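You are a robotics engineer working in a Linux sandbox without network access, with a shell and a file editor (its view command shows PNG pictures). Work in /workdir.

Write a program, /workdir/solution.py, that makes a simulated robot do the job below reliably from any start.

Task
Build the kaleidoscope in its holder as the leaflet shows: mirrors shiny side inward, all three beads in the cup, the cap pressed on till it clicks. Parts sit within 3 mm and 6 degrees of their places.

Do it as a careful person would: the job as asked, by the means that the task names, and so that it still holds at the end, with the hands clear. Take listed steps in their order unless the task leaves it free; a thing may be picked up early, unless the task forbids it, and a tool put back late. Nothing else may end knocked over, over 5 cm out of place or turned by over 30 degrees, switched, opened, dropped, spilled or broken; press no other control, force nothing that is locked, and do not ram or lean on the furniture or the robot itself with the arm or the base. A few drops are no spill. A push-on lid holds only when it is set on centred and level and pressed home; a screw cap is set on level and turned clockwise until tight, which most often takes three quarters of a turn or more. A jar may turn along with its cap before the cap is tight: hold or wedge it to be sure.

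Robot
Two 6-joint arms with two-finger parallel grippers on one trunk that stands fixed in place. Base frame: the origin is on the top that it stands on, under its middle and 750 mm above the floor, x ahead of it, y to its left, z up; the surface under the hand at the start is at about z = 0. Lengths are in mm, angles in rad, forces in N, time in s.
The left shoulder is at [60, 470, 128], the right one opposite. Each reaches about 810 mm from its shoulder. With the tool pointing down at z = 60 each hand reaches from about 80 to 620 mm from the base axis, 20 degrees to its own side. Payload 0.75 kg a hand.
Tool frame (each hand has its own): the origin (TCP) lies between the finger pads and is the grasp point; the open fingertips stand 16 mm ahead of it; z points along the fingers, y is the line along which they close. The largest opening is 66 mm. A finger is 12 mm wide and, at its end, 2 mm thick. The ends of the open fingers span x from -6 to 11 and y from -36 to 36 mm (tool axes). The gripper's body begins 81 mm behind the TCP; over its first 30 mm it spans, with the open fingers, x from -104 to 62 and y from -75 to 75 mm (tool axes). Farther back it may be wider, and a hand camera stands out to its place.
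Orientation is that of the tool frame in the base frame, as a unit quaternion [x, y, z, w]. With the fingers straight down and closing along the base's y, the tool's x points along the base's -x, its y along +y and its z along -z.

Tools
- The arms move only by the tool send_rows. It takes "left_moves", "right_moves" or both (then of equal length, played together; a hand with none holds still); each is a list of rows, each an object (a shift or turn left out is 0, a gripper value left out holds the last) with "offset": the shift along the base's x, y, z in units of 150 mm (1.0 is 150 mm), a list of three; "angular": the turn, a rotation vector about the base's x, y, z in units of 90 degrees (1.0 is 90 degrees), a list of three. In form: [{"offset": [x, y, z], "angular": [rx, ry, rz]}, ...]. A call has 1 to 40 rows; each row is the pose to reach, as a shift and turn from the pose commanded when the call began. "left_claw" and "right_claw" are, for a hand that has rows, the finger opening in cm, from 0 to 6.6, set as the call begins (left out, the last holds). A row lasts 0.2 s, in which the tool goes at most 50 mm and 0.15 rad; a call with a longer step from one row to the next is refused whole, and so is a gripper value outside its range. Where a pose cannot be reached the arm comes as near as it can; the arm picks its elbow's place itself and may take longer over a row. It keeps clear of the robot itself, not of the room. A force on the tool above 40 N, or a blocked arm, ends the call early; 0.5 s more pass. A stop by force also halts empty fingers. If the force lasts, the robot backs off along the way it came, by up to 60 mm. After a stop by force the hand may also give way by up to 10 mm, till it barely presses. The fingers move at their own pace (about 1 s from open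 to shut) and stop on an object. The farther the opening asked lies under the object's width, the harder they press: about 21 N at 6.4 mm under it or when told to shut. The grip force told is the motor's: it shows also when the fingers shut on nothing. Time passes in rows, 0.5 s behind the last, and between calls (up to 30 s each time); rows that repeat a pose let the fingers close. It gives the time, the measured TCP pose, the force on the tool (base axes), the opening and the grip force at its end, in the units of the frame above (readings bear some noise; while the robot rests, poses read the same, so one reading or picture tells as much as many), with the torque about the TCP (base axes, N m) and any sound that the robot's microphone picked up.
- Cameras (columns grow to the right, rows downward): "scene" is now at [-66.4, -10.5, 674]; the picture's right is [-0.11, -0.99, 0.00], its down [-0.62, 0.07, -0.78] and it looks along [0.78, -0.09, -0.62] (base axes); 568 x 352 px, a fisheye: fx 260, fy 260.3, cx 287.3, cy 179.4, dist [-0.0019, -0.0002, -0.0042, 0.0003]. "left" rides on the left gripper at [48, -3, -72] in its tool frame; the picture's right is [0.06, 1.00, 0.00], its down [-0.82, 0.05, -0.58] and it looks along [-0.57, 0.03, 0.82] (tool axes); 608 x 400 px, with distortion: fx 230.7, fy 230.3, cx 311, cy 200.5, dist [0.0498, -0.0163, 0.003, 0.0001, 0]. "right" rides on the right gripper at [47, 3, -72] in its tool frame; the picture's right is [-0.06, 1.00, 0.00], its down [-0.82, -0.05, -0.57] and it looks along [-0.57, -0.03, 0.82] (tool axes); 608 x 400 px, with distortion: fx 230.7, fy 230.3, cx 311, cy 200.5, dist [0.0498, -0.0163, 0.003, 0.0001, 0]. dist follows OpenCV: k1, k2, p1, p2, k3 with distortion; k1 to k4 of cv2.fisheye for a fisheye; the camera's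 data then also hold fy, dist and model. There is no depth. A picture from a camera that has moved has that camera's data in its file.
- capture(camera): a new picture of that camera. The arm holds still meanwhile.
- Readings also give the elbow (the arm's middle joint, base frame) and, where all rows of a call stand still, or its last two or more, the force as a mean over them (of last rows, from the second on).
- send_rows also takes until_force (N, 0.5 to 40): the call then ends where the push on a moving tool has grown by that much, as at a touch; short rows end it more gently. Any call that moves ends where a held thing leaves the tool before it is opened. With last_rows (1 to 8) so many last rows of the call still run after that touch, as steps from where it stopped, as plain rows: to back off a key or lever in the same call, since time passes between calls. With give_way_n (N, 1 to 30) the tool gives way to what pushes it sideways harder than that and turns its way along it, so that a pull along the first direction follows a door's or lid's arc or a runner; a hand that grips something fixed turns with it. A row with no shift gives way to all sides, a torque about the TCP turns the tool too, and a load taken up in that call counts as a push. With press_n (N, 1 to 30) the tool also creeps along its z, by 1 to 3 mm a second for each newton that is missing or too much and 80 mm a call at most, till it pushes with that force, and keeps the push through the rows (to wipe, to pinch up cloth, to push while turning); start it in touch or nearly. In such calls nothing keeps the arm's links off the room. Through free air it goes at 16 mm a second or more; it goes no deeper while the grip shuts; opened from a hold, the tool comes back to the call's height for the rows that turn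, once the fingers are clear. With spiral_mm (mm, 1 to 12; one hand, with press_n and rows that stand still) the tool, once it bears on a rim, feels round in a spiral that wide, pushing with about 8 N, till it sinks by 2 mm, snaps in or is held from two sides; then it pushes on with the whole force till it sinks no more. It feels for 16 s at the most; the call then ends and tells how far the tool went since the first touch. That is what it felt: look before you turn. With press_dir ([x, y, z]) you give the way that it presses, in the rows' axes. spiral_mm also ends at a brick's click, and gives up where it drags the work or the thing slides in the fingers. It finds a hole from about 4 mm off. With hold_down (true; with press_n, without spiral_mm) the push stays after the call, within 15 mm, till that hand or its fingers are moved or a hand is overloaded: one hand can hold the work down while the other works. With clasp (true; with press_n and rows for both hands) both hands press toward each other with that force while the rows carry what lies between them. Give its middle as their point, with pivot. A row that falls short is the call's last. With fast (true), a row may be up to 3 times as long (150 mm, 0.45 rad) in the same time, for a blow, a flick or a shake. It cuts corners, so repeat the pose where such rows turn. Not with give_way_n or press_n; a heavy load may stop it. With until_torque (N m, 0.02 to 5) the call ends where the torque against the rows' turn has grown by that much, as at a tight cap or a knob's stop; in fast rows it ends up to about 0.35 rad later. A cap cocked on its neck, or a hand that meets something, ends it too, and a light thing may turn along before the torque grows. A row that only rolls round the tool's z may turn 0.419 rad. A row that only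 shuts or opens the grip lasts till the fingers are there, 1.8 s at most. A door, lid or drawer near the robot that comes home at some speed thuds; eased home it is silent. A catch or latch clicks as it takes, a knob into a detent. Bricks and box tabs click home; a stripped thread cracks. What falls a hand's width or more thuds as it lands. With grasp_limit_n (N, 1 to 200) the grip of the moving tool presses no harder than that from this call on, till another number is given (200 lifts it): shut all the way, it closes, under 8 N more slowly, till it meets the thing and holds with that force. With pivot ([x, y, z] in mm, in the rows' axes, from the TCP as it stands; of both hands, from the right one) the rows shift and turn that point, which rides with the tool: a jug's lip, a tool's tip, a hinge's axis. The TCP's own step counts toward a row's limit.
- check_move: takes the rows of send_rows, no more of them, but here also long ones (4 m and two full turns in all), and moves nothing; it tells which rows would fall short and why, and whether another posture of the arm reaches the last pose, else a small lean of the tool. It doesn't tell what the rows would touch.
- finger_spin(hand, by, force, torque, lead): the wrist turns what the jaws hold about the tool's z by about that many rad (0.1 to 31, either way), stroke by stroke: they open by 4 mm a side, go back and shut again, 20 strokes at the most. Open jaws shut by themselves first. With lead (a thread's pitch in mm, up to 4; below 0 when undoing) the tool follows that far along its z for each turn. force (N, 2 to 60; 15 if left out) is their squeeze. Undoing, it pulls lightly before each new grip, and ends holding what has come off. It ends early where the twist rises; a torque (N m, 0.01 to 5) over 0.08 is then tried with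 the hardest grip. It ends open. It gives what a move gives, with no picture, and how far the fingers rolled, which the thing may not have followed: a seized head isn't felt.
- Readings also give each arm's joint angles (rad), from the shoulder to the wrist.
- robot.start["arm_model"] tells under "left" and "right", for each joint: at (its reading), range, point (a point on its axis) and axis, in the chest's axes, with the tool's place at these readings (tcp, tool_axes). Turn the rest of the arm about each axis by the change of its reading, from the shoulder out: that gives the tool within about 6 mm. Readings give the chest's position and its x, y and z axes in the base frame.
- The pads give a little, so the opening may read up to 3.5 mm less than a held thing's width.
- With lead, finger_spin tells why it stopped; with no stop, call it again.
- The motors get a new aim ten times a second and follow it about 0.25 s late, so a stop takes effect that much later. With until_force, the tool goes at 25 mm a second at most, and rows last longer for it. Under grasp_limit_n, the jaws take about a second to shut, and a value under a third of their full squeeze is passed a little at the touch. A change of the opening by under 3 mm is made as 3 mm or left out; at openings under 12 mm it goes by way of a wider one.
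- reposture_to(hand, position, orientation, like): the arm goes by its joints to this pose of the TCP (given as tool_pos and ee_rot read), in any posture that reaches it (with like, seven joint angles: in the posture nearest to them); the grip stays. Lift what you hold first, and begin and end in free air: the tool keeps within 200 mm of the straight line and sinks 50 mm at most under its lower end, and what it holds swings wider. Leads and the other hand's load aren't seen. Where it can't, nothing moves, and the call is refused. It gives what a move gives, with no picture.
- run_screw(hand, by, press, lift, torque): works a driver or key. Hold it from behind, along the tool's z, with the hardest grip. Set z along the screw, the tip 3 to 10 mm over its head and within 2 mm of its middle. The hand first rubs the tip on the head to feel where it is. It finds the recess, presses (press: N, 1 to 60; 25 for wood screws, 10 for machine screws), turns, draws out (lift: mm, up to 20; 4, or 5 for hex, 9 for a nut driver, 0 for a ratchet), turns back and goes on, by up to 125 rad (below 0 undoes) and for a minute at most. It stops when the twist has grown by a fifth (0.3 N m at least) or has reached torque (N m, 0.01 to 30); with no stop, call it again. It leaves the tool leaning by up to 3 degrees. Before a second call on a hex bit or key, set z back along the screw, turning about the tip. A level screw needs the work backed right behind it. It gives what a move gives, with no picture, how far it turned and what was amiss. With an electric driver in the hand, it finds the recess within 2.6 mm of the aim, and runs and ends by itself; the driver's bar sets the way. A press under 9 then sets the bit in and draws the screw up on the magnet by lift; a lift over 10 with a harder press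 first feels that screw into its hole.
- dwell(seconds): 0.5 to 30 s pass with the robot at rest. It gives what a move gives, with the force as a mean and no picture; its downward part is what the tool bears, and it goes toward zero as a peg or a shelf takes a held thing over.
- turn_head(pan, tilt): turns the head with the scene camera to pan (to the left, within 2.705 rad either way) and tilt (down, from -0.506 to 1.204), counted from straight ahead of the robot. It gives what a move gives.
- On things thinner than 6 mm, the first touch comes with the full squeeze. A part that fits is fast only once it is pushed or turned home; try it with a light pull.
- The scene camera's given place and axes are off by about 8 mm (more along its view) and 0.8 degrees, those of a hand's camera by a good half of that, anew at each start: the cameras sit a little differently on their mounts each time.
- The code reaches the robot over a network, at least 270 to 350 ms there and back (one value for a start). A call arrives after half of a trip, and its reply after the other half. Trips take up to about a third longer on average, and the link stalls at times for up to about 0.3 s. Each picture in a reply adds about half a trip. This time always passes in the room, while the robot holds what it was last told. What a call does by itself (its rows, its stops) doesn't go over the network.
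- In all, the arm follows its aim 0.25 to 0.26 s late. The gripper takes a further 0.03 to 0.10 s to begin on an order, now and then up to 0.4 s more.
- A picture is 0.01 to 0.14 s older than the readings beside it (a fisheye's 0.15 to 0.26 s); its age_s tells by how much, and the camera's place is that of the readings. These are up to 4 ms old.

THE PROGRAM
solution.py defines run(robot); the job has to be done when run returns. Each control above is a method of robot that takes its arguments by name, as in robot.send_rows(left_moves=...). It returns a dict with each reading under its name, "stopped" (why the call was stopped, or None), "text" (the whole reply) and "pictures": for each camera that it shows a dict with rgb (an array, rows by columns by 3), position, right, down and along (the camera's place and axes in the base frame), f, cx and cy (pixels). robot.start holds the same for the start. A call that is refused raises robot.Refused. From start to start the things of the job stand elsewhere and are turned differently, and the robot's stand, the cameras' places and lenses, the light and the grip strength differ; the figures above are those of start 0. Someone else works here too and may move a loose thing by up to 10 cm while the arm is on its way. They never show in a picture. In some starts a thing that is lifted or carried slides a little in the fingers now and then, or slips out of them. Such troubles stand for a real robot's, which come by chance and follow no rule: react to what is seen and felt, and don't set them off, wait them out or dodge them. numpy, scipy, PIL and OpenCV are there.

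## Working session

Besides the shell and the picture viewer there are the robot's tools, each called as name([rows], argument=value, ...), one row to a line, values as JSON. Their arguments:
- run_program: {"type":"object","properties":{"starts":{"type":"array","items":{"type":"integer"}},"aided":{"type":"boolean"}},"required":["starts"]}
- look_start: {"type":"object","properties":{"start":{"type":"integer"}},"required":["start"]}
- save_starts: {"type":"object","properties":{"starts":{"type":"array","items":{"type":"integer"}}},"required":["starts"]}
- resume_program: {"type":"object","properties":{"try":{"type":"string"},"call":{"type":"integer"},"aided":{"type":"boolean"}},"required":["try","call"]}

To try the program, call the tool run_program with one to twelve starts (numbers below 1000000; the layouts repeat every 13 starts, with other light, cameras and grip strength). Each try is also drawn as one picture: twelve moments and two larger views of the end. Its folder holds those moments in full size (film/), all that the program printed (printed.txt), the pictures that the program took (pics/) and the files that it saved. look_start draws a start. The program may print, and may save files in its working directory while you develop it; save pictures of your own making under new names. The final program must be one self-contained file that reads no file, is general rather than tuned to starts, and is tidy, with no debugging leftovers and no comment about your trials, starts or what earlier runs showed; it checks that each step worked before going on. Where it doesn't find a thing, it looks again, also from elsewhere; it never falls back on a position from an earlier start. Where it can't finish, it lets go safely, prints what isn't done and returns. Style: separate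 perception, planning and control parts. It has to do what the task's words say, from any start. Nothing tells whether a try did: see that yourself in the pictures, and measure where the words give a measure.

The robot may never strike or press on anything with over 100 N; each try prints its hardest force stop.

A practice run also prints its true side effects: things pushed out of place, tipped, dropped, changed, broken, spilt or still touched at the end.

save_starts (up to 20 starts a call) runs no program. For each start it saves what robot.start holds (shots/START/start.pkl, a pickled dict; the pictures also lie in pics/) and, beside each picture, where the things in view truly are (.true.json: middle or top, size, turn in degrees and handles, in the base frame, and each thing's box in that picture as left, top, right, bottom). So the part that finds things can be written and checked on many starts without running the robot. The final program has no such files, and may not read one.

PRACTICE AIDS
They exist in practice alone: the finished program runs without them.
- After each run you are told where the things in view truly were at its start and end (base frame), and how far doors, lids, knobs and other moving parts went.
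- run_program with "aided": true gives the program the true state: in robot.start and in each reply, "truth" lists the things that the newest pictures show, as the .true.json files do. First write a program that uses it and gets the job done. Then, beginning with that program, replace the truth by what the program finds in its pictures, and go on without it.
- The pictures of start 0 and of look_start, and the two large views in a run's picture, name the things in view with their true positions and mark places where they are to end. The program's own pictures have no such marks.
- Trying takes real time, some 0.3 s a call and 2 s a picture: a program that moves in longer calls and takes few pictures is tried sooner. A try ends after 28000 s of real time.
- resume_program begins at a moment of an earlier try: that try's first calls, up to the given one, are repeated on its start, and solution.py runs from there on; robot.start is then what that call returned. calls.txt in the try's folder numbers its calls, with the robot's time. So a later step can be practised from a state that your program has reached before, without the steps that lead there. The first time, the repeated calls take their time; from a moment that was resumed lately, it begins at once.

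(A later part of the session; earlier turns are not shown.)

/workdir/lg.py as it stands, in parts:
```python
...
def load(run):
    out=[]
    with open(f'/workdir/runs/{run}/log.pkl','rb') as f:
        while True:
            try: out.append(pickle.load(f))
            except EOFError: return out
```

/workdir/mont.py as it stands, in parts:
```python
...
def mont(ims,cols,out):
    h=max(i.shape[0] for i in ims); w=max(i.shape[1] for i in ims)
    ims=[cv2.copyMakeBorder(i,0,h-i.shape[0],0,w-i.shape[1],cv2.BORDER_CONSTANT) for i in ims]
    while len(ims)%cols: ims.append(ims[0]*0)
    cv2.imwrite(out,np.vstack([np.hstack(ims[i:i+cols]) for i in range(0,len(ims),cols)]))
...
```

```bash
cd /workdir; cat src/h_control.py dev1.py devtail.py lg.py tr.py dbg.py mont.py build.py
```

```text
# ======================================================================================
# Control
# ======================================================================================


class Stopped(Trouble):
    """The robot ended a move early."""


class Arm:
    """Moves one soft arm, leading its joints' sag and friction and correcting by its readings."""

    SAG = np.array([0.0, 2.85, 3.6, 15.0, 9.0, 0.0]) / 1000
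    FRICTION = np.array([2.7, 12.5, 9.0, 4.5, 4.5, 6.0]) / 1000
    STIFFNESS = np.array([43.0, 265.0, 227.0, 10.0, 37.0, 10.4])
    JITTER = np.array([0.8, 0.8, 1.2, 2.5, 2.5, 2.5]) / 1000
    TURN_LEVER = 90.0
    SUBSETS = np.array(list(itertools.product((0.0, 1.0), repeat=6)))

    def __init__(self, robot, side):
        self.robot, self.side = robot, side
        self.model = ArmModel(robot.start, side)
        self.calibration = Calibration(self.model)
        self.load, self.heard = None, []
        self.take(robot.start)
        self.forget_aim()

    def take(self, reply):
        self.joints = self.model.read(reply)
        self.opening = reply[f'{self.side}_grip_width']
        self.force = np.array(reply[f'{self.side}_ft_force'])
        self.heard.append(reply['text'])

    def forget_aim(self):
        """Guesses what the motors are told from where the arm is."""
        self.aim = self.joints - self.SAG * gravity_torques(self.joints)
        self.play, self.aim_known = np.zeros(6), False

    @property
    def tool(self):
        return self.model.tool(self.joints)

    def fix_aim(self):
        """Commands the guessed aim outright, so that it is known again. Needs free air."""
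        pose = self.model.shoulder @ forward(self.aim)
        try:
            self.take(self.robot.reposture_to(
                hand=self.side, position=origin(pose).tolist(), like=self.model.as_read(self.aim),
                orientation=Rotation.from_matrix(pose[:3, :3]).as_quat().tolist()))
        except self.robot.Refused:
            return
        self.aim_known = True

    def send(self, aims, **options):
        """Plays a list of joint aims as rows."""
        while len(aims):
            first, poses = forward(self.aim), forward(aims[:40])
            shifts = origin(poses) - origin(first)
            turns = to_twist(poses @ inverse(first))[:, 3:]
            count = 1 + np.argmax(np.append(np.linalg.norm(turns[1:], axis=1) > 2.7, True))
            rows = [{'offset': (offset / 150).tolist(), 'angular': (turn / (np.pi / 2)).tolist()}
                    for offset, turn in zip(shifts[:count], turns)]
            before = self.joints
            try:
                reply = self.robot.send_rows(**{f'{self.side}_moves': rows}, **options)
            except self.robot.Refused as refusal:
                raise Stopped(f'a move of the {self.side} arm was refused: {refusal}') from refusal
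            self.take(reply)
            if reply['stopped'] or 'out of reach' in reply['text']:
                self.forget_aim()
                print('STOP', reply['text'])  #D
                raise Stopped(f'the {self.side} arm stopped: {reply["stopped"] or "out of reach"}')
            told, went = aims[count - 1] - self.aim, self.joints - before
            self.play = np.clip(self.play + (told - went) / self.FRICTION, -1, 1)
            last = aims[count - 1] - (aims[count - 4] if count > 3 else self.aim)
            driven = (np.abs(went) > 0.004) & (went * last > 0)
            self.play[driven] = np.sign(went[driven])
            self.aim, aims = aims[count - 1], aims[count:]

    def travel(self, corners, pace=1.0):
        """Goes through a route's corners at speed, without feedback."""
        fine = np.vstack([corners[:1]] + [np.linspace(a, b, 41)[1:]
                                          for a, b in zip(corners, corners[1:])])
        tools = forward(fine)
        steps = to_twist(inverse(tools[:-1]) @ tools[1:])
        effort = np.max([np.linalg.norm(steps[:, :3], axis=1) / 36,
                         np.linalg.norm(steps[:, 3:], axis=1) / 0.11,
                         np.abs(np.diff(fine, axis=0)).max(1) / 0.16], 0) / pace
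        covered = np.append(0, np.cumsum(effort))
        count = int(covered[-1]) + 5
        speeds = np.minimum(1, 0.25 * np.minimum(np.arange(1, count + 1), np.arange(count, 0, -1)))
        marks = np.cumsum(speeds) / speeds.sum() * covered[-1]
        path = np.column_stack([np.interp(marks, covered, column) for column in fine.T])
        play, aims = self.play, []
        for previous, joints in zip(np.vstack([corners[:1], path]), path):
            play = np.clip(play + np.clip((joints - previous) / 0.003, -0.8, 0.8), -1, 1)
            aims.append(joints - self.SAG * gravity_torques(joints) + self.FRICTION * play)
        stray = self.aim - (corners[0] - self.SAG * gravity_torques(corners[0])
                            + self.FRICTION * self.play)
        self.send(np.array(aims) + np.outer(np.clip(1 - np.arange(1, count + 1) / 5, 0, 1), stray))

    def miss(self, pose, point):
        """How far a point on the tool and the tool's turn are from a pose, in world axes."""
        tool = self.tool
        return np.append((place(pose, point[None]) - place(tool, point[None]))[0],
                         to_twist(pose @ inverse(tool))[3:])

    def step_to(self, pose, point, **options):
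        """One short move, made with those joints whose moving does more good than harm."""
        goal = self.model.solve(pose)
        if np.isnan(goal).any():
            raise Trouble(f'the {self.side} arm cannot reach a pose on its way')
        lever = jacobian(goal, point) * np.repeat([1, self.TURN_LEVER], 3)[:, None]
        wanted = lever @ (goal - self.joints)
        levers = lever * self.SUBSETS[:, None]
        moves = np.linalg.solve(np.swapaxes(levers, 1, 2) @ levers + np.eye(6),
                                (wanted @ levers)[..., None])[..., 0]
        jitter = self.JITTER * (1 + np.abs(np.sign(moves) - self.play)) * self.SUBSETS
        cost = (((moves @ lever.T - wanted) ** 2).sum(1)
                + ((jitter * np.linalg.norm(lever, axis=0)) ** 2).sum(1) / 2)
        cost[0] = np.inf
        move = moves[cost.argmin()]
        lead = 0.9 * self.FRICTION * (np.sign(move) - self.play) * (move != 0)
        sag = self.SAG * (gravity_torques(self.joints + move) - gravity_torques(self.joints))
        count = int(max(np.linalg.norm(wanted) / 6, np.abs(move).max() / 0.06)) + 1
        shares = np.append(np.arange(1, count + 1) / count, 1)
        self.send(self.aim + lead + np.outer(shares, move - sag), **options)

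    def settle(self, pose, point, tolerance=0.7, tries=6, height=1.5):
        """Corrects until a point on the tool is within a tolerance sideways and in height."""
        for attempt in range(tries + 1):
            miss = self.miss(pose, point)
            there = (np.hypot(*miss[:2]) < tolerance and abs(miss[2]) < height
                     and np.linalg.norm(miss[3:]) < 0.012 + 0.004 * tolerance)
            if there or attempt == tries:
                if DEBUG: print('    settle', attempt, np.round(miss * [1, 1, 1, 57, 57, 57], 1))  #D
                return there
            self.step_to(pose, point)

    def glide(self, start, end, point, stride=12.0, lag=6.0):
        """Moves along a straight line in corrected strides; says whether nothing held it up."""
        way = origin(end) - origin(start)
        count = int(np.linalg.norm(way) / stride) + 1
        turn = np.append(0 * X, to_twist(inverse(start) @ end)[3:])
        behind = 0.0
        for share in np.arange(1, count + 1) / count:
            pose = shift(share * way) @ start @ from_twist(share * turn)
            self.step_to(pose, point)
            was_behind, behind = behind, self.miss(pose, point)[:3] @ unit(way)
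            if DEBUG > 1: print('    glide', np.round(origin(pose), 1), np.round(self.miss(pose, point) * [1, 1, 1, 57, 57, 57], 1), self.force)  #D
            if behind > lag and was_behind > lag / 2:
                return False
        return True

    def set_opening(self, opening, force=200.0):
        """Opens or shuts the fingers and waits for them."""
        options = {f'{self.side}_claw': float(np.clip(opening, 0, FULL_OPENING) / 10)}
        self.send(self.aim[None], grasp_limit_n=force, **options)
        for _ in range(3):
            before = self.opening
            self.send(np.tile(self.aim, (2, 1)))
            if abs(self.opening - before) < 0.3:
                break

    def look(self, fingers=False):
        """A picture of the hand's camera, located; it also improves the calibration."""
        picture = self.robot.capture(camera=self.side)['pictures'][self.side]
        return self.calibration.look(picture, self.opening if fingers else None)
import json
def scene_of(T,sc,O):
    nb=0
    for t in T:
        c=shift(np.array(t['centre'])-O); n=t['name']
        if n=='mirror strip':
            if c[2,3]<70 and abs(c[1,3])>100: sc.parts['mirror %d'%round((-c[1,3]-170)/60)]=c
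        elif n=='glass bead':
            if not any(np.linalg.norm(origin(c)-origin(sc.parts[b]))<8 for b in BEADS if b in sc.parts) and c[2,3]<50:
                free=[b for b in BEADS if b not in sc.parts and b not in sc.built]
                if free: sc.parts[free[0]]=c
        elif 'leaflet' in n: c[2,3]=0; sc.leaflet=c@yawed(t['yaw']-90)@shift([96.5,0,0])
        elif n.split()[-1] in('collar','cup','cap') and n.split()[-1] not in sc.built: sc.parts[n.split()[-1]]=c@about(1,-np.radians(t['tilt']))
PARK=np.array([0.25,-0.15,-0.05,0,1.6,0])
class J:
    def __init__(s,robot):
        s.r=robot; s.arms={h:Arm(robot,h) for h in SIDES}; s.sc=Scene(); s.models=[a.model for a in s.arms.values()]
    def other(s,a): return s.arms['left' if a.side=='right' else 'right']
    def space(s,a,without=()):
        o=s.other(a); return Space(a.model,s.sc.obstacles(without),a.opening,a.load,arm_balls(o.model,o.joints,o.opening,o.load))
    def go(s,a,q,without=(),**k):
        if q.shape==(4,4): q=a.model.solve(q)
        path=s.space(a,without).route(a.joints,q)
        if path is None: raise Trouble('no route')
        a.travel(path,**k); print('  go',len(path),(a.miss(a.model.tool(q),PAD)*[1,1,1,57,57,57]).round(1))
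    def parkq(s,a): return PARK*[-SIDES[a.side],1,1,1,1,1]
    def look(s,a,tag,fingers=False):
        s.r.tag=tag; s.r.extra=lambda:dict(models=pickle.dumps(s.models),load=a.load and tuple(a.load),O=s.O,opening=a.opening); return a.look(fingers)
    def tell(s,word):
        for t in s.r.truth:
            if word in t['name']: print('   truth',t['name'],np.array(t['centre'])-s.O,t['yaw'],t['tilt'])
    def survey(s):
        for a in s.arms.values():
            a.travel(np.array([a.joints,s.parkq(a)])); a.fix_aim()
        s.r.turn_head(pan=0.0,tilt=0.9); s.r.tag='scene'; s.r.capture(camera='scene')
        s.O=np.array([t for t in s.r.truth if 'tube' in t['name']][0]['centre'])*[1,1,0]
        for m in s.models: m.base=shift(-s.O)@m.shoulder
        scene_of(s.r.truth,s.sc,s.O)
        for a in s.arms.values():
            w=SIDES[a.side]; s.look(a,'park',True)
            for (x,y),d,hd,dip,rolls in(((60,260),330,-w*20,70,(0,)),((60,110),330,-w*50,60,(0,)),((70,90),300,-w*40,88,(160,-160)),((-50,170),280,180,80,(160,-160)),((60,230),230,-w*30,45,(0,))):
                q=plan_view(s.space(a),np.array([x,w*y,BOARD_TOP]),[d],toward(hd,dip),rolls)
                s.go(a,q); s.look(a,'survey',True); scene_of(s.r.truth,s.sc,s.O)
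            s.go(a,s.parkq(a))
    def pick(s,name,p):
        a=s.arms[p.side]; print('PICK',name,p.side,round(p.score,1),'call',s.r.n)
        if np.abs(s.other(a).joints-s.parkq(s.other(a))).max()>0.1: s.go(s.other(a),s.parkq(s.other(a)))
        a.set_opening(p.opening)
        s.go(a,ready_pose(name,p.tool)); s.look(a,'ready '+name)
        a.settle(ready_pose(name,p.tool),PAD,1.5)
        a.glide(ready_pose(name,p.tool),ready_pose(name,p.tool,.45),PAD); s.look(a,'half '+name)
        a.settle(ready_pose(name,p.tool,.45),PAD,1)
        a.glide(ready_pose(name,p.tool,.45),p.tool,PAD,8); a.settle(p.tool,PAD,1,3,1.0); s.look(a,'open '+name)
        a.set_opening(0); print('  width',a.opening); s.look(a,'shut '+name)
        a.load=Load(name,inverse(a.tool)@s.sc.parts.pop(name))
        t=a.tool; a.glide(t,raised(t,LIFT),PAD,lag=30); s.look(a,'lifted '+name); s.tell(kind_of(name).split()[-1]); print('  believed',origin(a.tool@a.load.pose))
        return a
    def put(s,a,facing=None,spot=(0,0)):
        name,held=a.load; sc,way=plan_placement(a.model,s.sc,name,held,facing,spot); T=tools_for(name,way,held); word=kind_of(name).split()[-1]
        pt=place(held,np.array([[0,0,-height_of(name)/2]]))[0]
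        s.go(a,T[0]); s.look(a,'hover '+name); a.settle(T[0],pt); s.look(a,'hover '+name); s.tell(word); print('  believed',origin(a.tool@held))
        o=s.other(a)
        if facing is not None:
            back=yawed(facing)[:3,0]
            q=plan_view(s.space(o),np.array([0,0,175.]),[150,190],lambda w:1.2*np.minimum(np.abs(w@back),.7)+0.2*(w@back>0)-2*np.abs(w[:,2]+.45))
        else: q=plan_view(s.space(o),np.array([0,0,160.]),[170,210],lambda w:-2*np.abs(w[:,2]+.45))
        s.go(o,q); s.look(o,'watch '+name)
        try:
            ok=a.glide(T[0],T[1],pt,8) and a.glide(T[1],T[2],pt,10); print('  down',ok,a.miss(T[2],pt),a.force)
        except Stopped as e: print(e)
        s.look(o,'watch down '+name); s.look(a,'down '+name); s.tell(word)
        a.set_opening(a.opening+10); a.load=None; s.sc.built[name]=way[2]; s.look(o,'watch free '+name); s.tell(word)
        t=a.tool; a.glide(t,backed_off(t,45) if name!='collar' else backed_off(t,70),PAD,20,lag=30); s.look(a,'after '+name)
        print([l for h in a.heard for l in h.split('\n') if 'sound' in l or 'heard' in l or 'click' in l or 'thud' in l]); a.heard.clear()
        return o
    def inspect(s,o,tag):
        a=s.other(o); s.go(a,s.parkq(a))
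        s.go(o,plan_view(s.space(o),np.array([0,0,s.sc.top()]),[125,150],lambda w:-10*np.hypot(w[:,0],w[:,1]))); s.look(o,tag)
def run(robot):
    j=J(Tap(robot)); j.survey(); fs=list(SLOT_FACINGS)
    while fs:
        n,f=plan_mirrors(j.models,j.sc,[n for n in j.sc.parts if 'mirror' in n],fs); fs.remove(f)
        o=j.put(j.pick(n,plan_mirror_pick(j.models,j.sc,n,f)),f); j.inspect(o,'inside'); j.tell('mirror')
    for n in('collar','cup',*BEADS,'cap'):
        o=j.put(j.pick(n,plan_round_pick(j.models,j.sc,n)),spot=(0,0) if n not in BEADS else 10*yawed(120*BEADS.index(n))[:2,0])
        if n in('cup',BEADS[2],'cap'): j.inspect(o,'inside')
import pickle, time, sys, numpy as np
sys.path.insert(0,'/workdir')
np.set_printoptions(precision=2,suppress=True,linewidth=170)
class Tap:
    def __init__(s,robot):
        s._r=robot; s.start=robot.start; s.Refused=robot.Refused; s.n=0; s.truth=robot.start.get('truth'); s.f=open('log.pkl','wb'); s.tag=None; s.extra=lambda:None
        pickle.dump(('start',0,{},robot.start,None,None),s.f)
    def __getattr__(s,name):
        if name.startswith('_'): raise AttributeError(name)
        f=getattr(s._r,name)
        def call(**kw):
            s.n+=1
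            r=f(**kw)
            if r.get('truth'): s.truth=r['truth']
            pickle.dump((name,s.n,kw,r,s.tag,s.extra() if name=='capture' else None),s.f); s.f.flush()
            return r
        return call
    def __getstate__(s): return {'n':s.n}
    def __setstate__(s,d): s.__dict__.update(d)
import pickle
def load(run):
    out=[]
    with open(f'/workdir/runs/{run}/log.pkl','rb') as f:
        while True:
            try: out.append(pickle.load(f))
            except EOFError: return out
from lib import *
import json,pickle
def things(s):
    T={}
    for k in(s,s+13):
      for c in ['scene','left','right']:
        for t in json.load(open(f'/workdir/shots/{k}/pics/000_{c}.true.json'))['things']:
            T.setdefault((t['name'],tuple(np.round(np.array(t['centre'])/8)) if t['name'] in('glass bead','mirror strip') else 0),t)
    return list(T.values())
def scene_of(T):
    O=np.array([t for t in T if 'board' in t['name']][0]['centre'])*[1,1,0]-[60,0,0]
    sc=Scene(); nb=nm=0
    for t in T:
        c=shift(np.array(t['centre'])-O); n=t['name']
        if n=='mirror strip': sc.parts[f'mirror {nm}']=c; nm+=1
        elif n=='glass bead':
            if nb<3: sc.parts[BEADS[nb]]=c; nb+=1
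        elif 'leaflet' in n: c[2,3]=0; sc.leaflet=c@yawed(t['yaw']-90)@shift([96.5,0,0])
        elif n.split()[-1] in('collar','cup','cap'): sc.parts[n.split()[-1]]=c@about(1,-np.radians(t['tilt']))
    return sc,O
def describe(T):
    z=T[:3,2]; return 'az %4.0f lean %2.0f'%(np.degrees(np.arctan2(z[1],z[0])),np.degrees(np.arccos(-z[2])))
import cv2,numpy as np
from mont import mont
def canvas(v,z=1,gain=None):
    rgb=v.rgb if gain is None else (v.rgb/v.grey*gain)
    return cv2.resize(np.ascontiguousarray(rgb.clip(0,255).astype(np.uint8)[...,::-1]),None,fx=z,fy=z,interpolation=cv2.INTER_CUBIC)
def dots(im,px,z,col,r=1):
    for p in px:
        if np.all(np.abs(p)<5000): cv2.circle(im,(int((p[0]+.5)*z),int((p[1]+.5)*z)),r,col,-1)
def draw(v,edges,z=1,im=None,reach=2):
    im=canvas(v,z) if im is None else im
    for e in edges: dots(im,v.project(e.points[v.sees(e.points)]),z,(255,0,255))
    m=v.match(edges,reach); dots(im,m.pixels+m.normals*m.misses[:,None],z,(0,255,0))
    return im
def label(im,t): cv2.putText(im,str(t),(5,15),0,0.5,(0,255,255),1); return im
import cv2,numpy as np,glob,sys
def mont(ims,cols,out):
    h=max(i.shape[0] for i in ims); w=max(i.shape[1] for i in ims)
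    ims=[cv2.copyMakeBorder(i,0,h-i.shape[0],0,w-i.shape[1],cv2.BORDER_CONSTANT) for i in ims]
    while len(ims)%cols: ims.append(ims[0]*0)
    cv2.imwrite(out,np.vstack([np.hstack(ims[i:i+cols]) for i in range(0,len(ims),cols)]))
if __name__=='__main__':
    fs=[f for f in sorted(glob.glob(sys.argv[1]+'/pics/*.png')) if '/000_' not in f]
    a=int(sys.argv[2]) if len(sys.argv)>2 else 0; b=int(sys.argv[3]) if len(sys.argv)>3 else a+12
    ims=[]
    for f in fs[a:b]:
        im=cv2.imread(f); cv2.putText(im,f.split('/')[-1],(5,15),0,0.5,(0,255,255),1); ims.append(im)
    print(len(fs)); mont(ims,3,'/workdir/v/a.png')
"""python3 build.py [final | devfile]  -> lib.py (dev lines kept) and solution.py"""
import glob,sys,re
def source(dev):
    out=[]
    for f in sorted(glob.glob('/workdir/src/?_*.py')):
        L=open(f).read().rstrip('\n').split('\n')
        if not dev: L=[l for l in L if not l.rstrip().endswith('#D')]
        out.append('\n'.join(L))
    return '\n\n\n'.join(out)+'\n'
open('/workdir/lib.py','w').write(source(True))
if len(sys.argv)>1:
    if sys.argv[1]=='final': open('/workdir/solution.py','w').write(source(False))
    else: open('/workdir/solution.py','w').write("import sys; sys.path.insert(0,'/workdir')\nimport lib\nfrom lib import *\nfrom devtail import *\n"+open(sys.argv[1]).read())
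```

```bash
cd /workdir; python3 - <<'E'
from lg import load
L=load('012_start0')
from collections import Counter
print(Counter(l[0] for l in L))
for l in L:
    if l[0]=='capture': print(l[1],l[2]['camera'][0],l[4],end=' | ')
print()
print(L[5][3]['text'])
print(L[5][3].keys())
print([ (l[0],list(l[3]['pictures'].keys())) for l in L[:8]])
E
ls runs/012_start0; head -20 runs/012_start0/calls.txt; tail -5 runs/012_start0/calls.txt; ls runs/012_start0/pics | wc -l
```

```text
Counter({'send_rows': 374, 'capture': 127, 'reposture_to': 2, 'start': 1, 'turn_head': 1})
6 s scene | 7 l park | 9 l survey | 11 l survey | 13 l survey | 15 l survey | 17 l survey | 19 r park | 21 r survey | 23 r survey | 25 r survey | 27 r survey | 29 r survey | 34 r ready mirror 0 | 38 r half mirror 0 | 43 r open mirror 0 | 46 r shut mirror 0 | 50 r lifted mirror 0 | 52 r hover mirror 0 | 55 r hover mirror 0 | 57 l watch mirror 0 | 72 l watch down mirror 0 | 73 r down mirror 0 | 76 l watch free mirror 0 | 80 r after mirror 0 | 83 l inside | 88 r ready mirror 1 | 92 r half mirror 1 | 98 r open mirror 1 | 101 r shut mirror 1 | 105 r lifted mirror 1 | 107 r hover mirror 1 | 109 r hover mirror 1 | 111 l watch mirror 1 | 126 l watch down mirror 1 | 127 r down mirror 1 | 130 l watch free mirror 1 | 134 r after mirror 1 | 137 l inside | 142 r ready mirror 2 | 146 r half mirror 2 | 152 r open mirror 2 | 155 r shut mirror 2 | 159 r lifted mirror 2 | 162 r hover mirror 2 | 169 r hover mirror 2 | 171 l watch mirror 2 | 186 l watch down mirror 2 | 187 r down mirror 2 | 190 l watch free mirror 2 | 194 r after mirror 2 | 197 l inside | 202 r ready collar | 206 r half collar | 217 r open collar | 220 r shut collar | 224 r lifted collar | 226 r hover collar | 233 r hover collar | 235 l watch collar | 247 l watch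 down collar | 248 r down collar | 251 l watch free collar | 256 r after collar | 261 l ready cup | 266 l half cup | 271 l open cup | 274 l shut cup | 278 l lifted cup | 280 l hover cup | 287 l hover cup | 289 r watch cup | 294 r watch down cup | 295 l down cup | 298 r watch free cup | 302 l after cup | 306 r inside | 311 l ready red bead | 317 l half red bead | 324 l open red bead | 327 l shut red bead | 331 l lifted red bead | 333 l hover red bead | 340 l hover red bead | 342 r watch red bead | 346 r watch down red bead | 347 l down red bead | 350 r watch free red bead | 354 l after red bead | 359 l ready yellow bead | 364 l half yellow bead | 369 l open yellow bead | 372 l shut yellow bead | 376 l lifted yellow bead | 378 l hover yellow bead | 385 l hover yellow bead | 387 r watch yellow bead | 392 r watch down yellow bead | 393 l down yellow bead | 396 r watch free yellow bead | 400 l after yellow bead | 405 l ready green bead | 410 l half green bead | 415 l open green bead | 418 l shut green bead | 422 l lifted green bead | 424 l hover green bead | 431 l hover green bead | 433 r watch green bead | 438 r watch down green bead | 439 l down green bead | 442 r watch free green bead | 446 l after green bead | 450 r inside | 455 l ready cap | 459 l half cap | 465 l open cap | 468 l shut cap | 472 l lifted cap | 474 l hover cap | 481 l hover cap | 483 r watch cap | 492 r watch down cap | 493 l down cap | 496 r watch free cap | 500 l after cap | 504 r inside | 
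clock: 10.3
left_tool_pos: [390.3, 385.3, 296.0]
left_ee_rot: [0.125, 0.988, -0.01, 0.087]
left_ft_force: [3.6, -2.6, 0.8]
left_wrist_torque: [0.0, -0.05, 0.11]
left_grip_width: 66.1
left_finger_force: 0.0
left_joint angles: [0.251, -0.157, 0.0, 1.529, -0.002, 1.593, -0.002]
left_elbow: [71.0, 467.0, 434.0]
right_tool_pos: [390.2, -385.2, 295.4]
right_ee_rot: [-0.125, 0.988, 0.01, 0.086]
right_ft_force: [4.8, 2.8, 1.4]
right_wrist_torque: [-0.09, 0.09, -0.12]
right_grip_width: 66.1
right_finger_force: 0.1
right_joint angles: [0.251, -0.155, 0.0, 1.531, -0.002, 1.595, 0.0]
right_elbow: [72.0, -467.1, 434.0]
chest position: [0.1, 0.3, 127.9]
chest axes: [[1.0, 0.0, 0.0], [0.0, 1.0, 0.0], [0.0, 0.0, 1.0]]
head pan, tilt: [0.0, 0.901]
dict_keys(['stopped', 'text', 'clock', 'left_tool_pos', 'left_ee_rot', 'left_ft_force', 'left_wrist_torque', 'left_grip_width', 'left_finger_force', 'left_joint angles', 'left_elbow', 'right_tool_pos', 'right_ee_rot', 'right_ft_force', 'right_wrist_torque', 'right_grip_width', 'right_finger_force', 'right_joint angles', 'right_elbow', 'chest position', 'chest axes', 'head pan, tilt', 'truth', 'pictures'])
[('start', ['scene', 'right', 'left']), ('send_rows', []), ('reposture_to', []), ('send_rows', []), ('reposture_to', []), ('turn_head', []), ('capture', ['scene']), ('capture', ['left'])]
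calls.txt
film
film.png
log.pkl
pics
printed.txt
solution.py
1 3.3 s send_rows
2 4.4 s reposture_to
3 7.8 s send_rows
4 8.8 s reposture_to
5 10.3 s turn_head
6 10.6 s capture
7 11.2 s capture
8 14.1 s send_rows
9 14.3 s capture
10 17.5 s send_rows
11 17.9 s capture
12 24.6 s send_rows
13 25.0 s capture
14 27.9 s send_rows
15 28.3 s capture
16 34.8 s send_rows
17 35.1 s capture
18 38.2 s send_rows
19 38.5 s capture
20 41.5 s send_rows
500 789.9 s capture
501 794.0 s send_rows
502 800.2 s send_rows
503 804.2 s send_rows
504 804.5 s capture
260
```

```bash
cd /workdir; cat > show.py <<'E'
import sys,cv2,numpy as np
from lg import load
from mont import mont
def show(run,ns,out='v/a.png',cols=3):
    L={l[1]:l for l in load(run) if l[0]=='capture'}
    ims=[]
    for n in ns:
        l=L[n]; im=np.ascontiguousarray(l[3]['pictures'][l[2]['camera']]['rgb'][...,::-1]); cv2.putText(im,f'{n} {l[4]}',(5,15),0,0.5,(0,255,255),1); ims.append(im)
    mont(ims,cols,out)
if __name__=='__main__': show(sys.argv[1],[int(a) for a in sys.argv[3:]],f'v/{sys.argv[2]}.png')
E
python3 show.py 012_start0 a 6 7 9 11 13 15 17 19 21 23 25 27; python3 show.py 012_start0 b 34 38 43 46 50 55 57 72 73 76 80 83
```

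```text
(no output)
```

View /workdir/v/a.png

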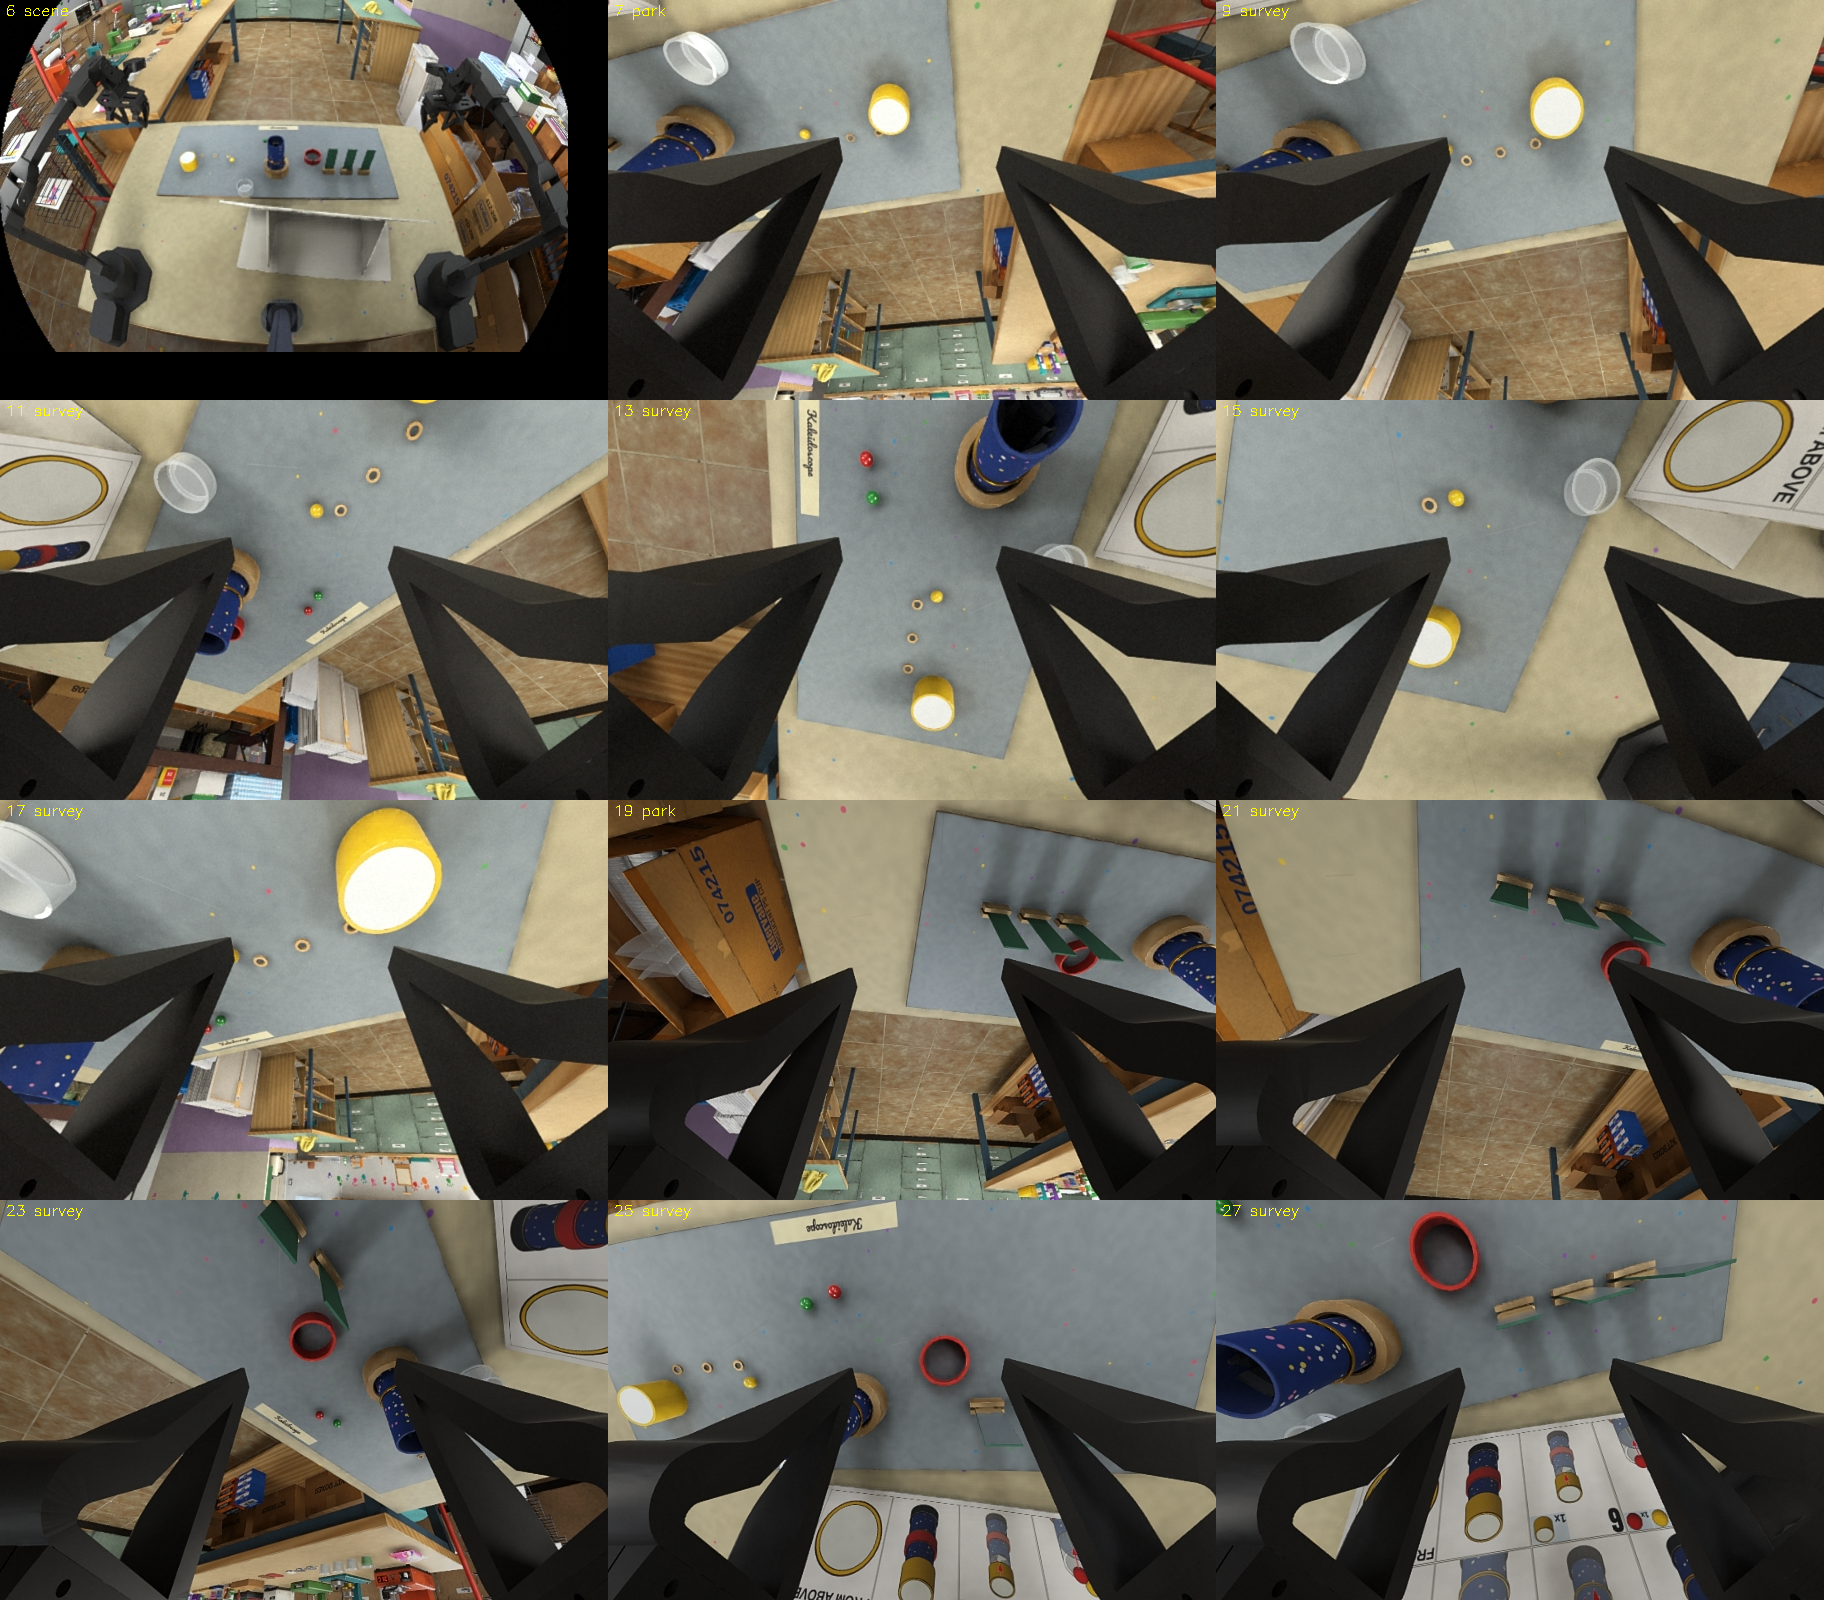

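View /workdir/v/b.png

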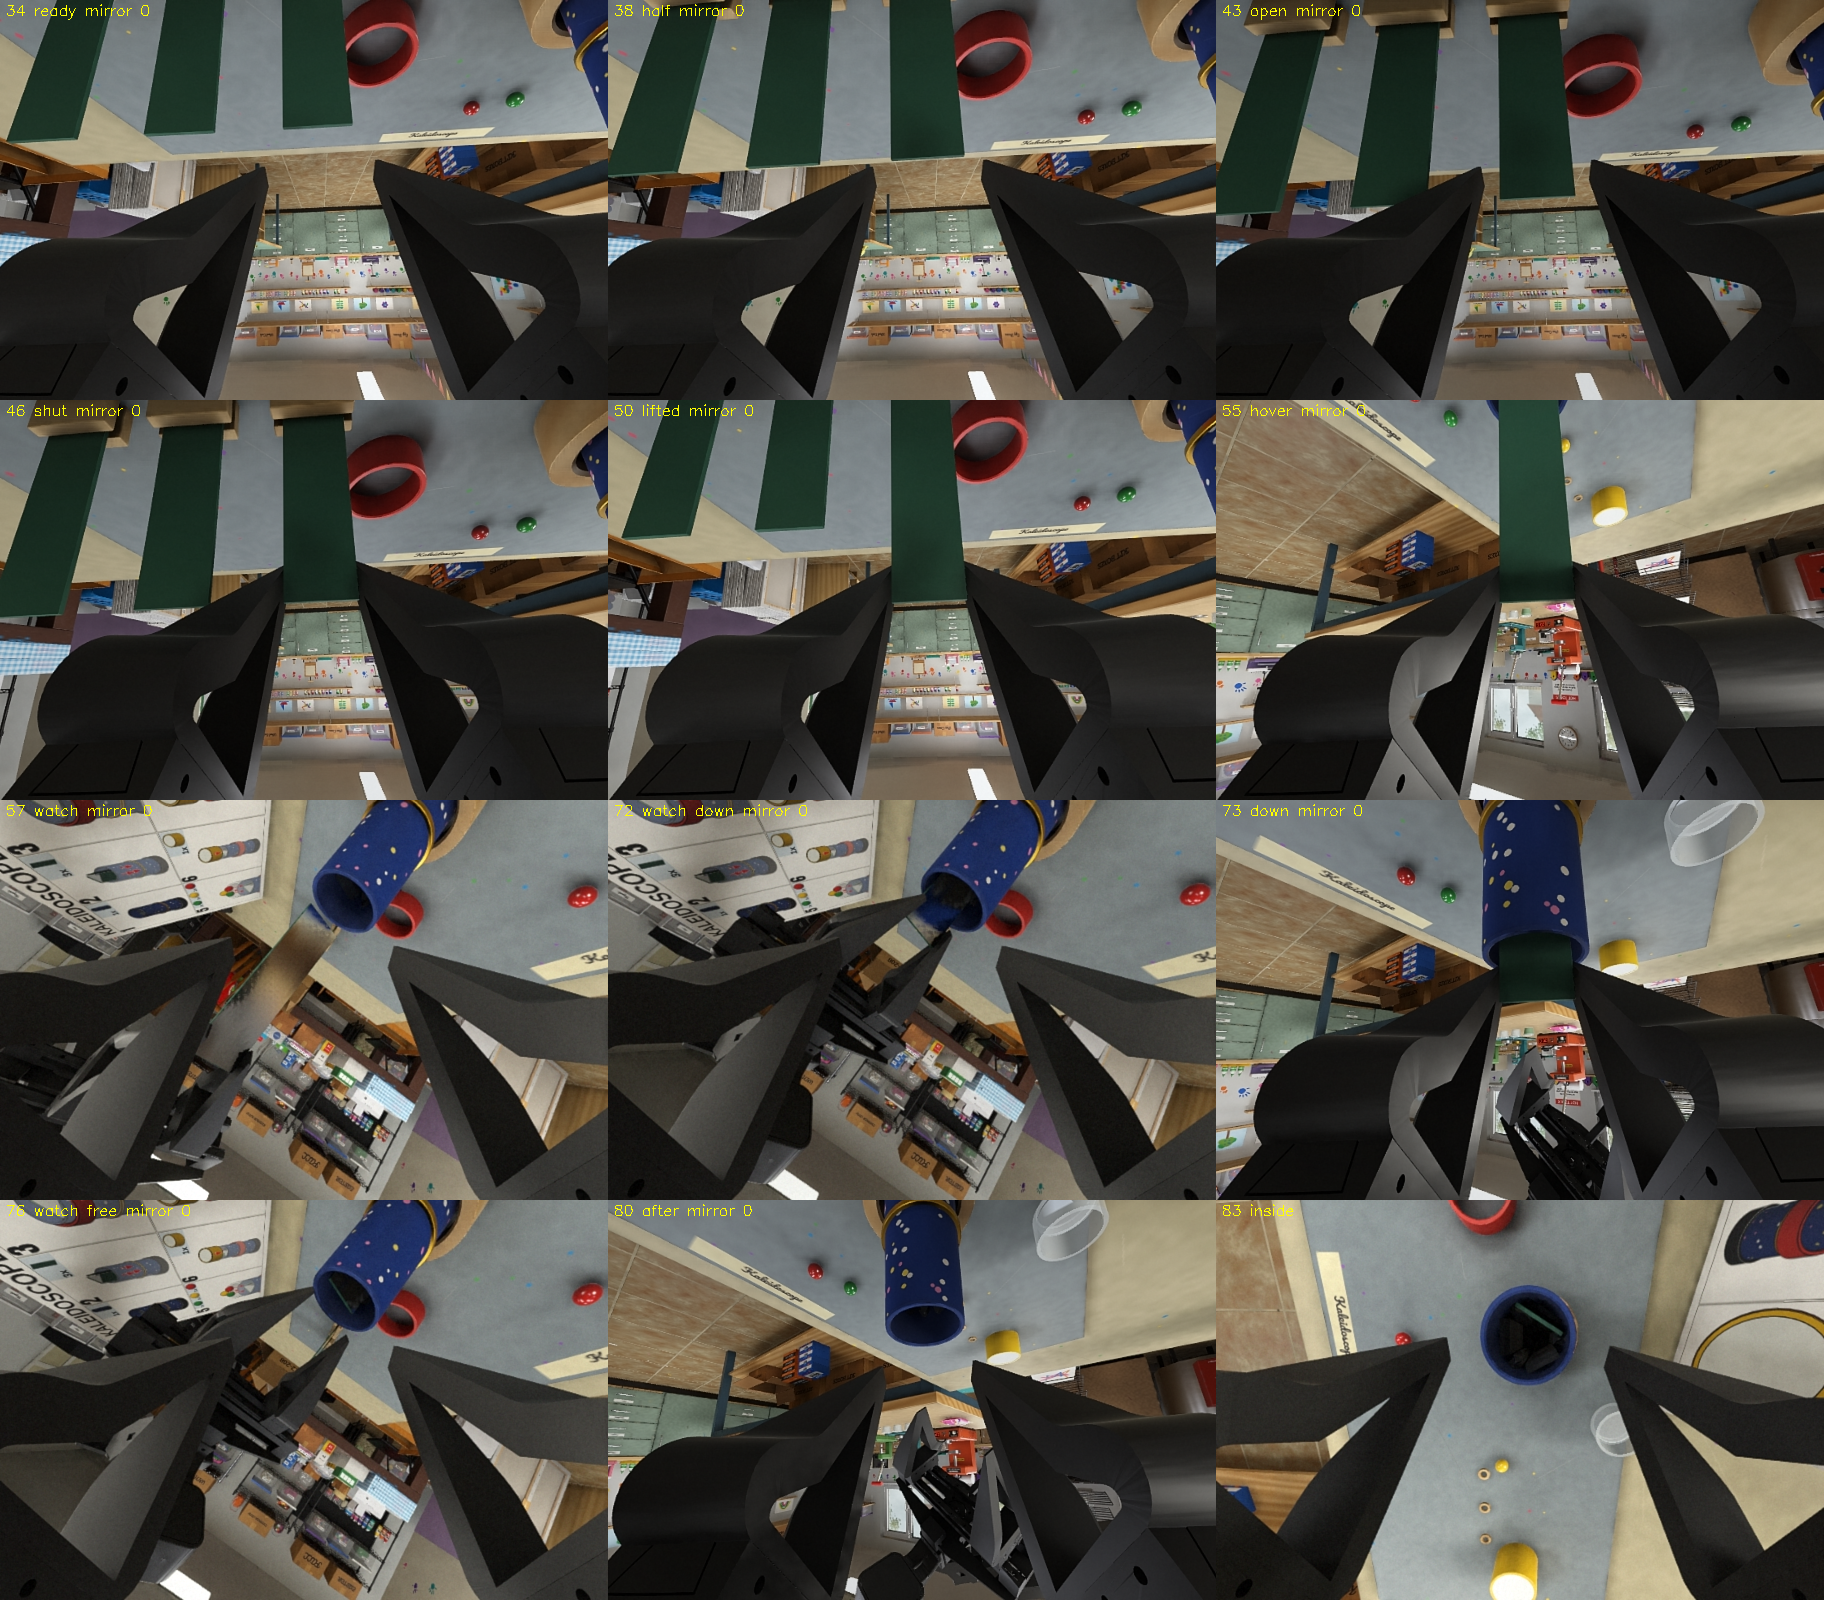

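```bash
cd /workdir; python3 show.py 012_start0 a 88 98 105 109 111 126 137 142 152 159 169 171; python3 show.py 012_start0 b 186 187 197 202 217 224 233 235 247 248 251 256;  python3 show.py 012_start0 c 261 271 278 287 289 294 295 302 306 311 324 331; python3 show.py 012_start0 d 340 346 347 354 450 455 465 472 481 492 493 504
```

```text
(no output)
```

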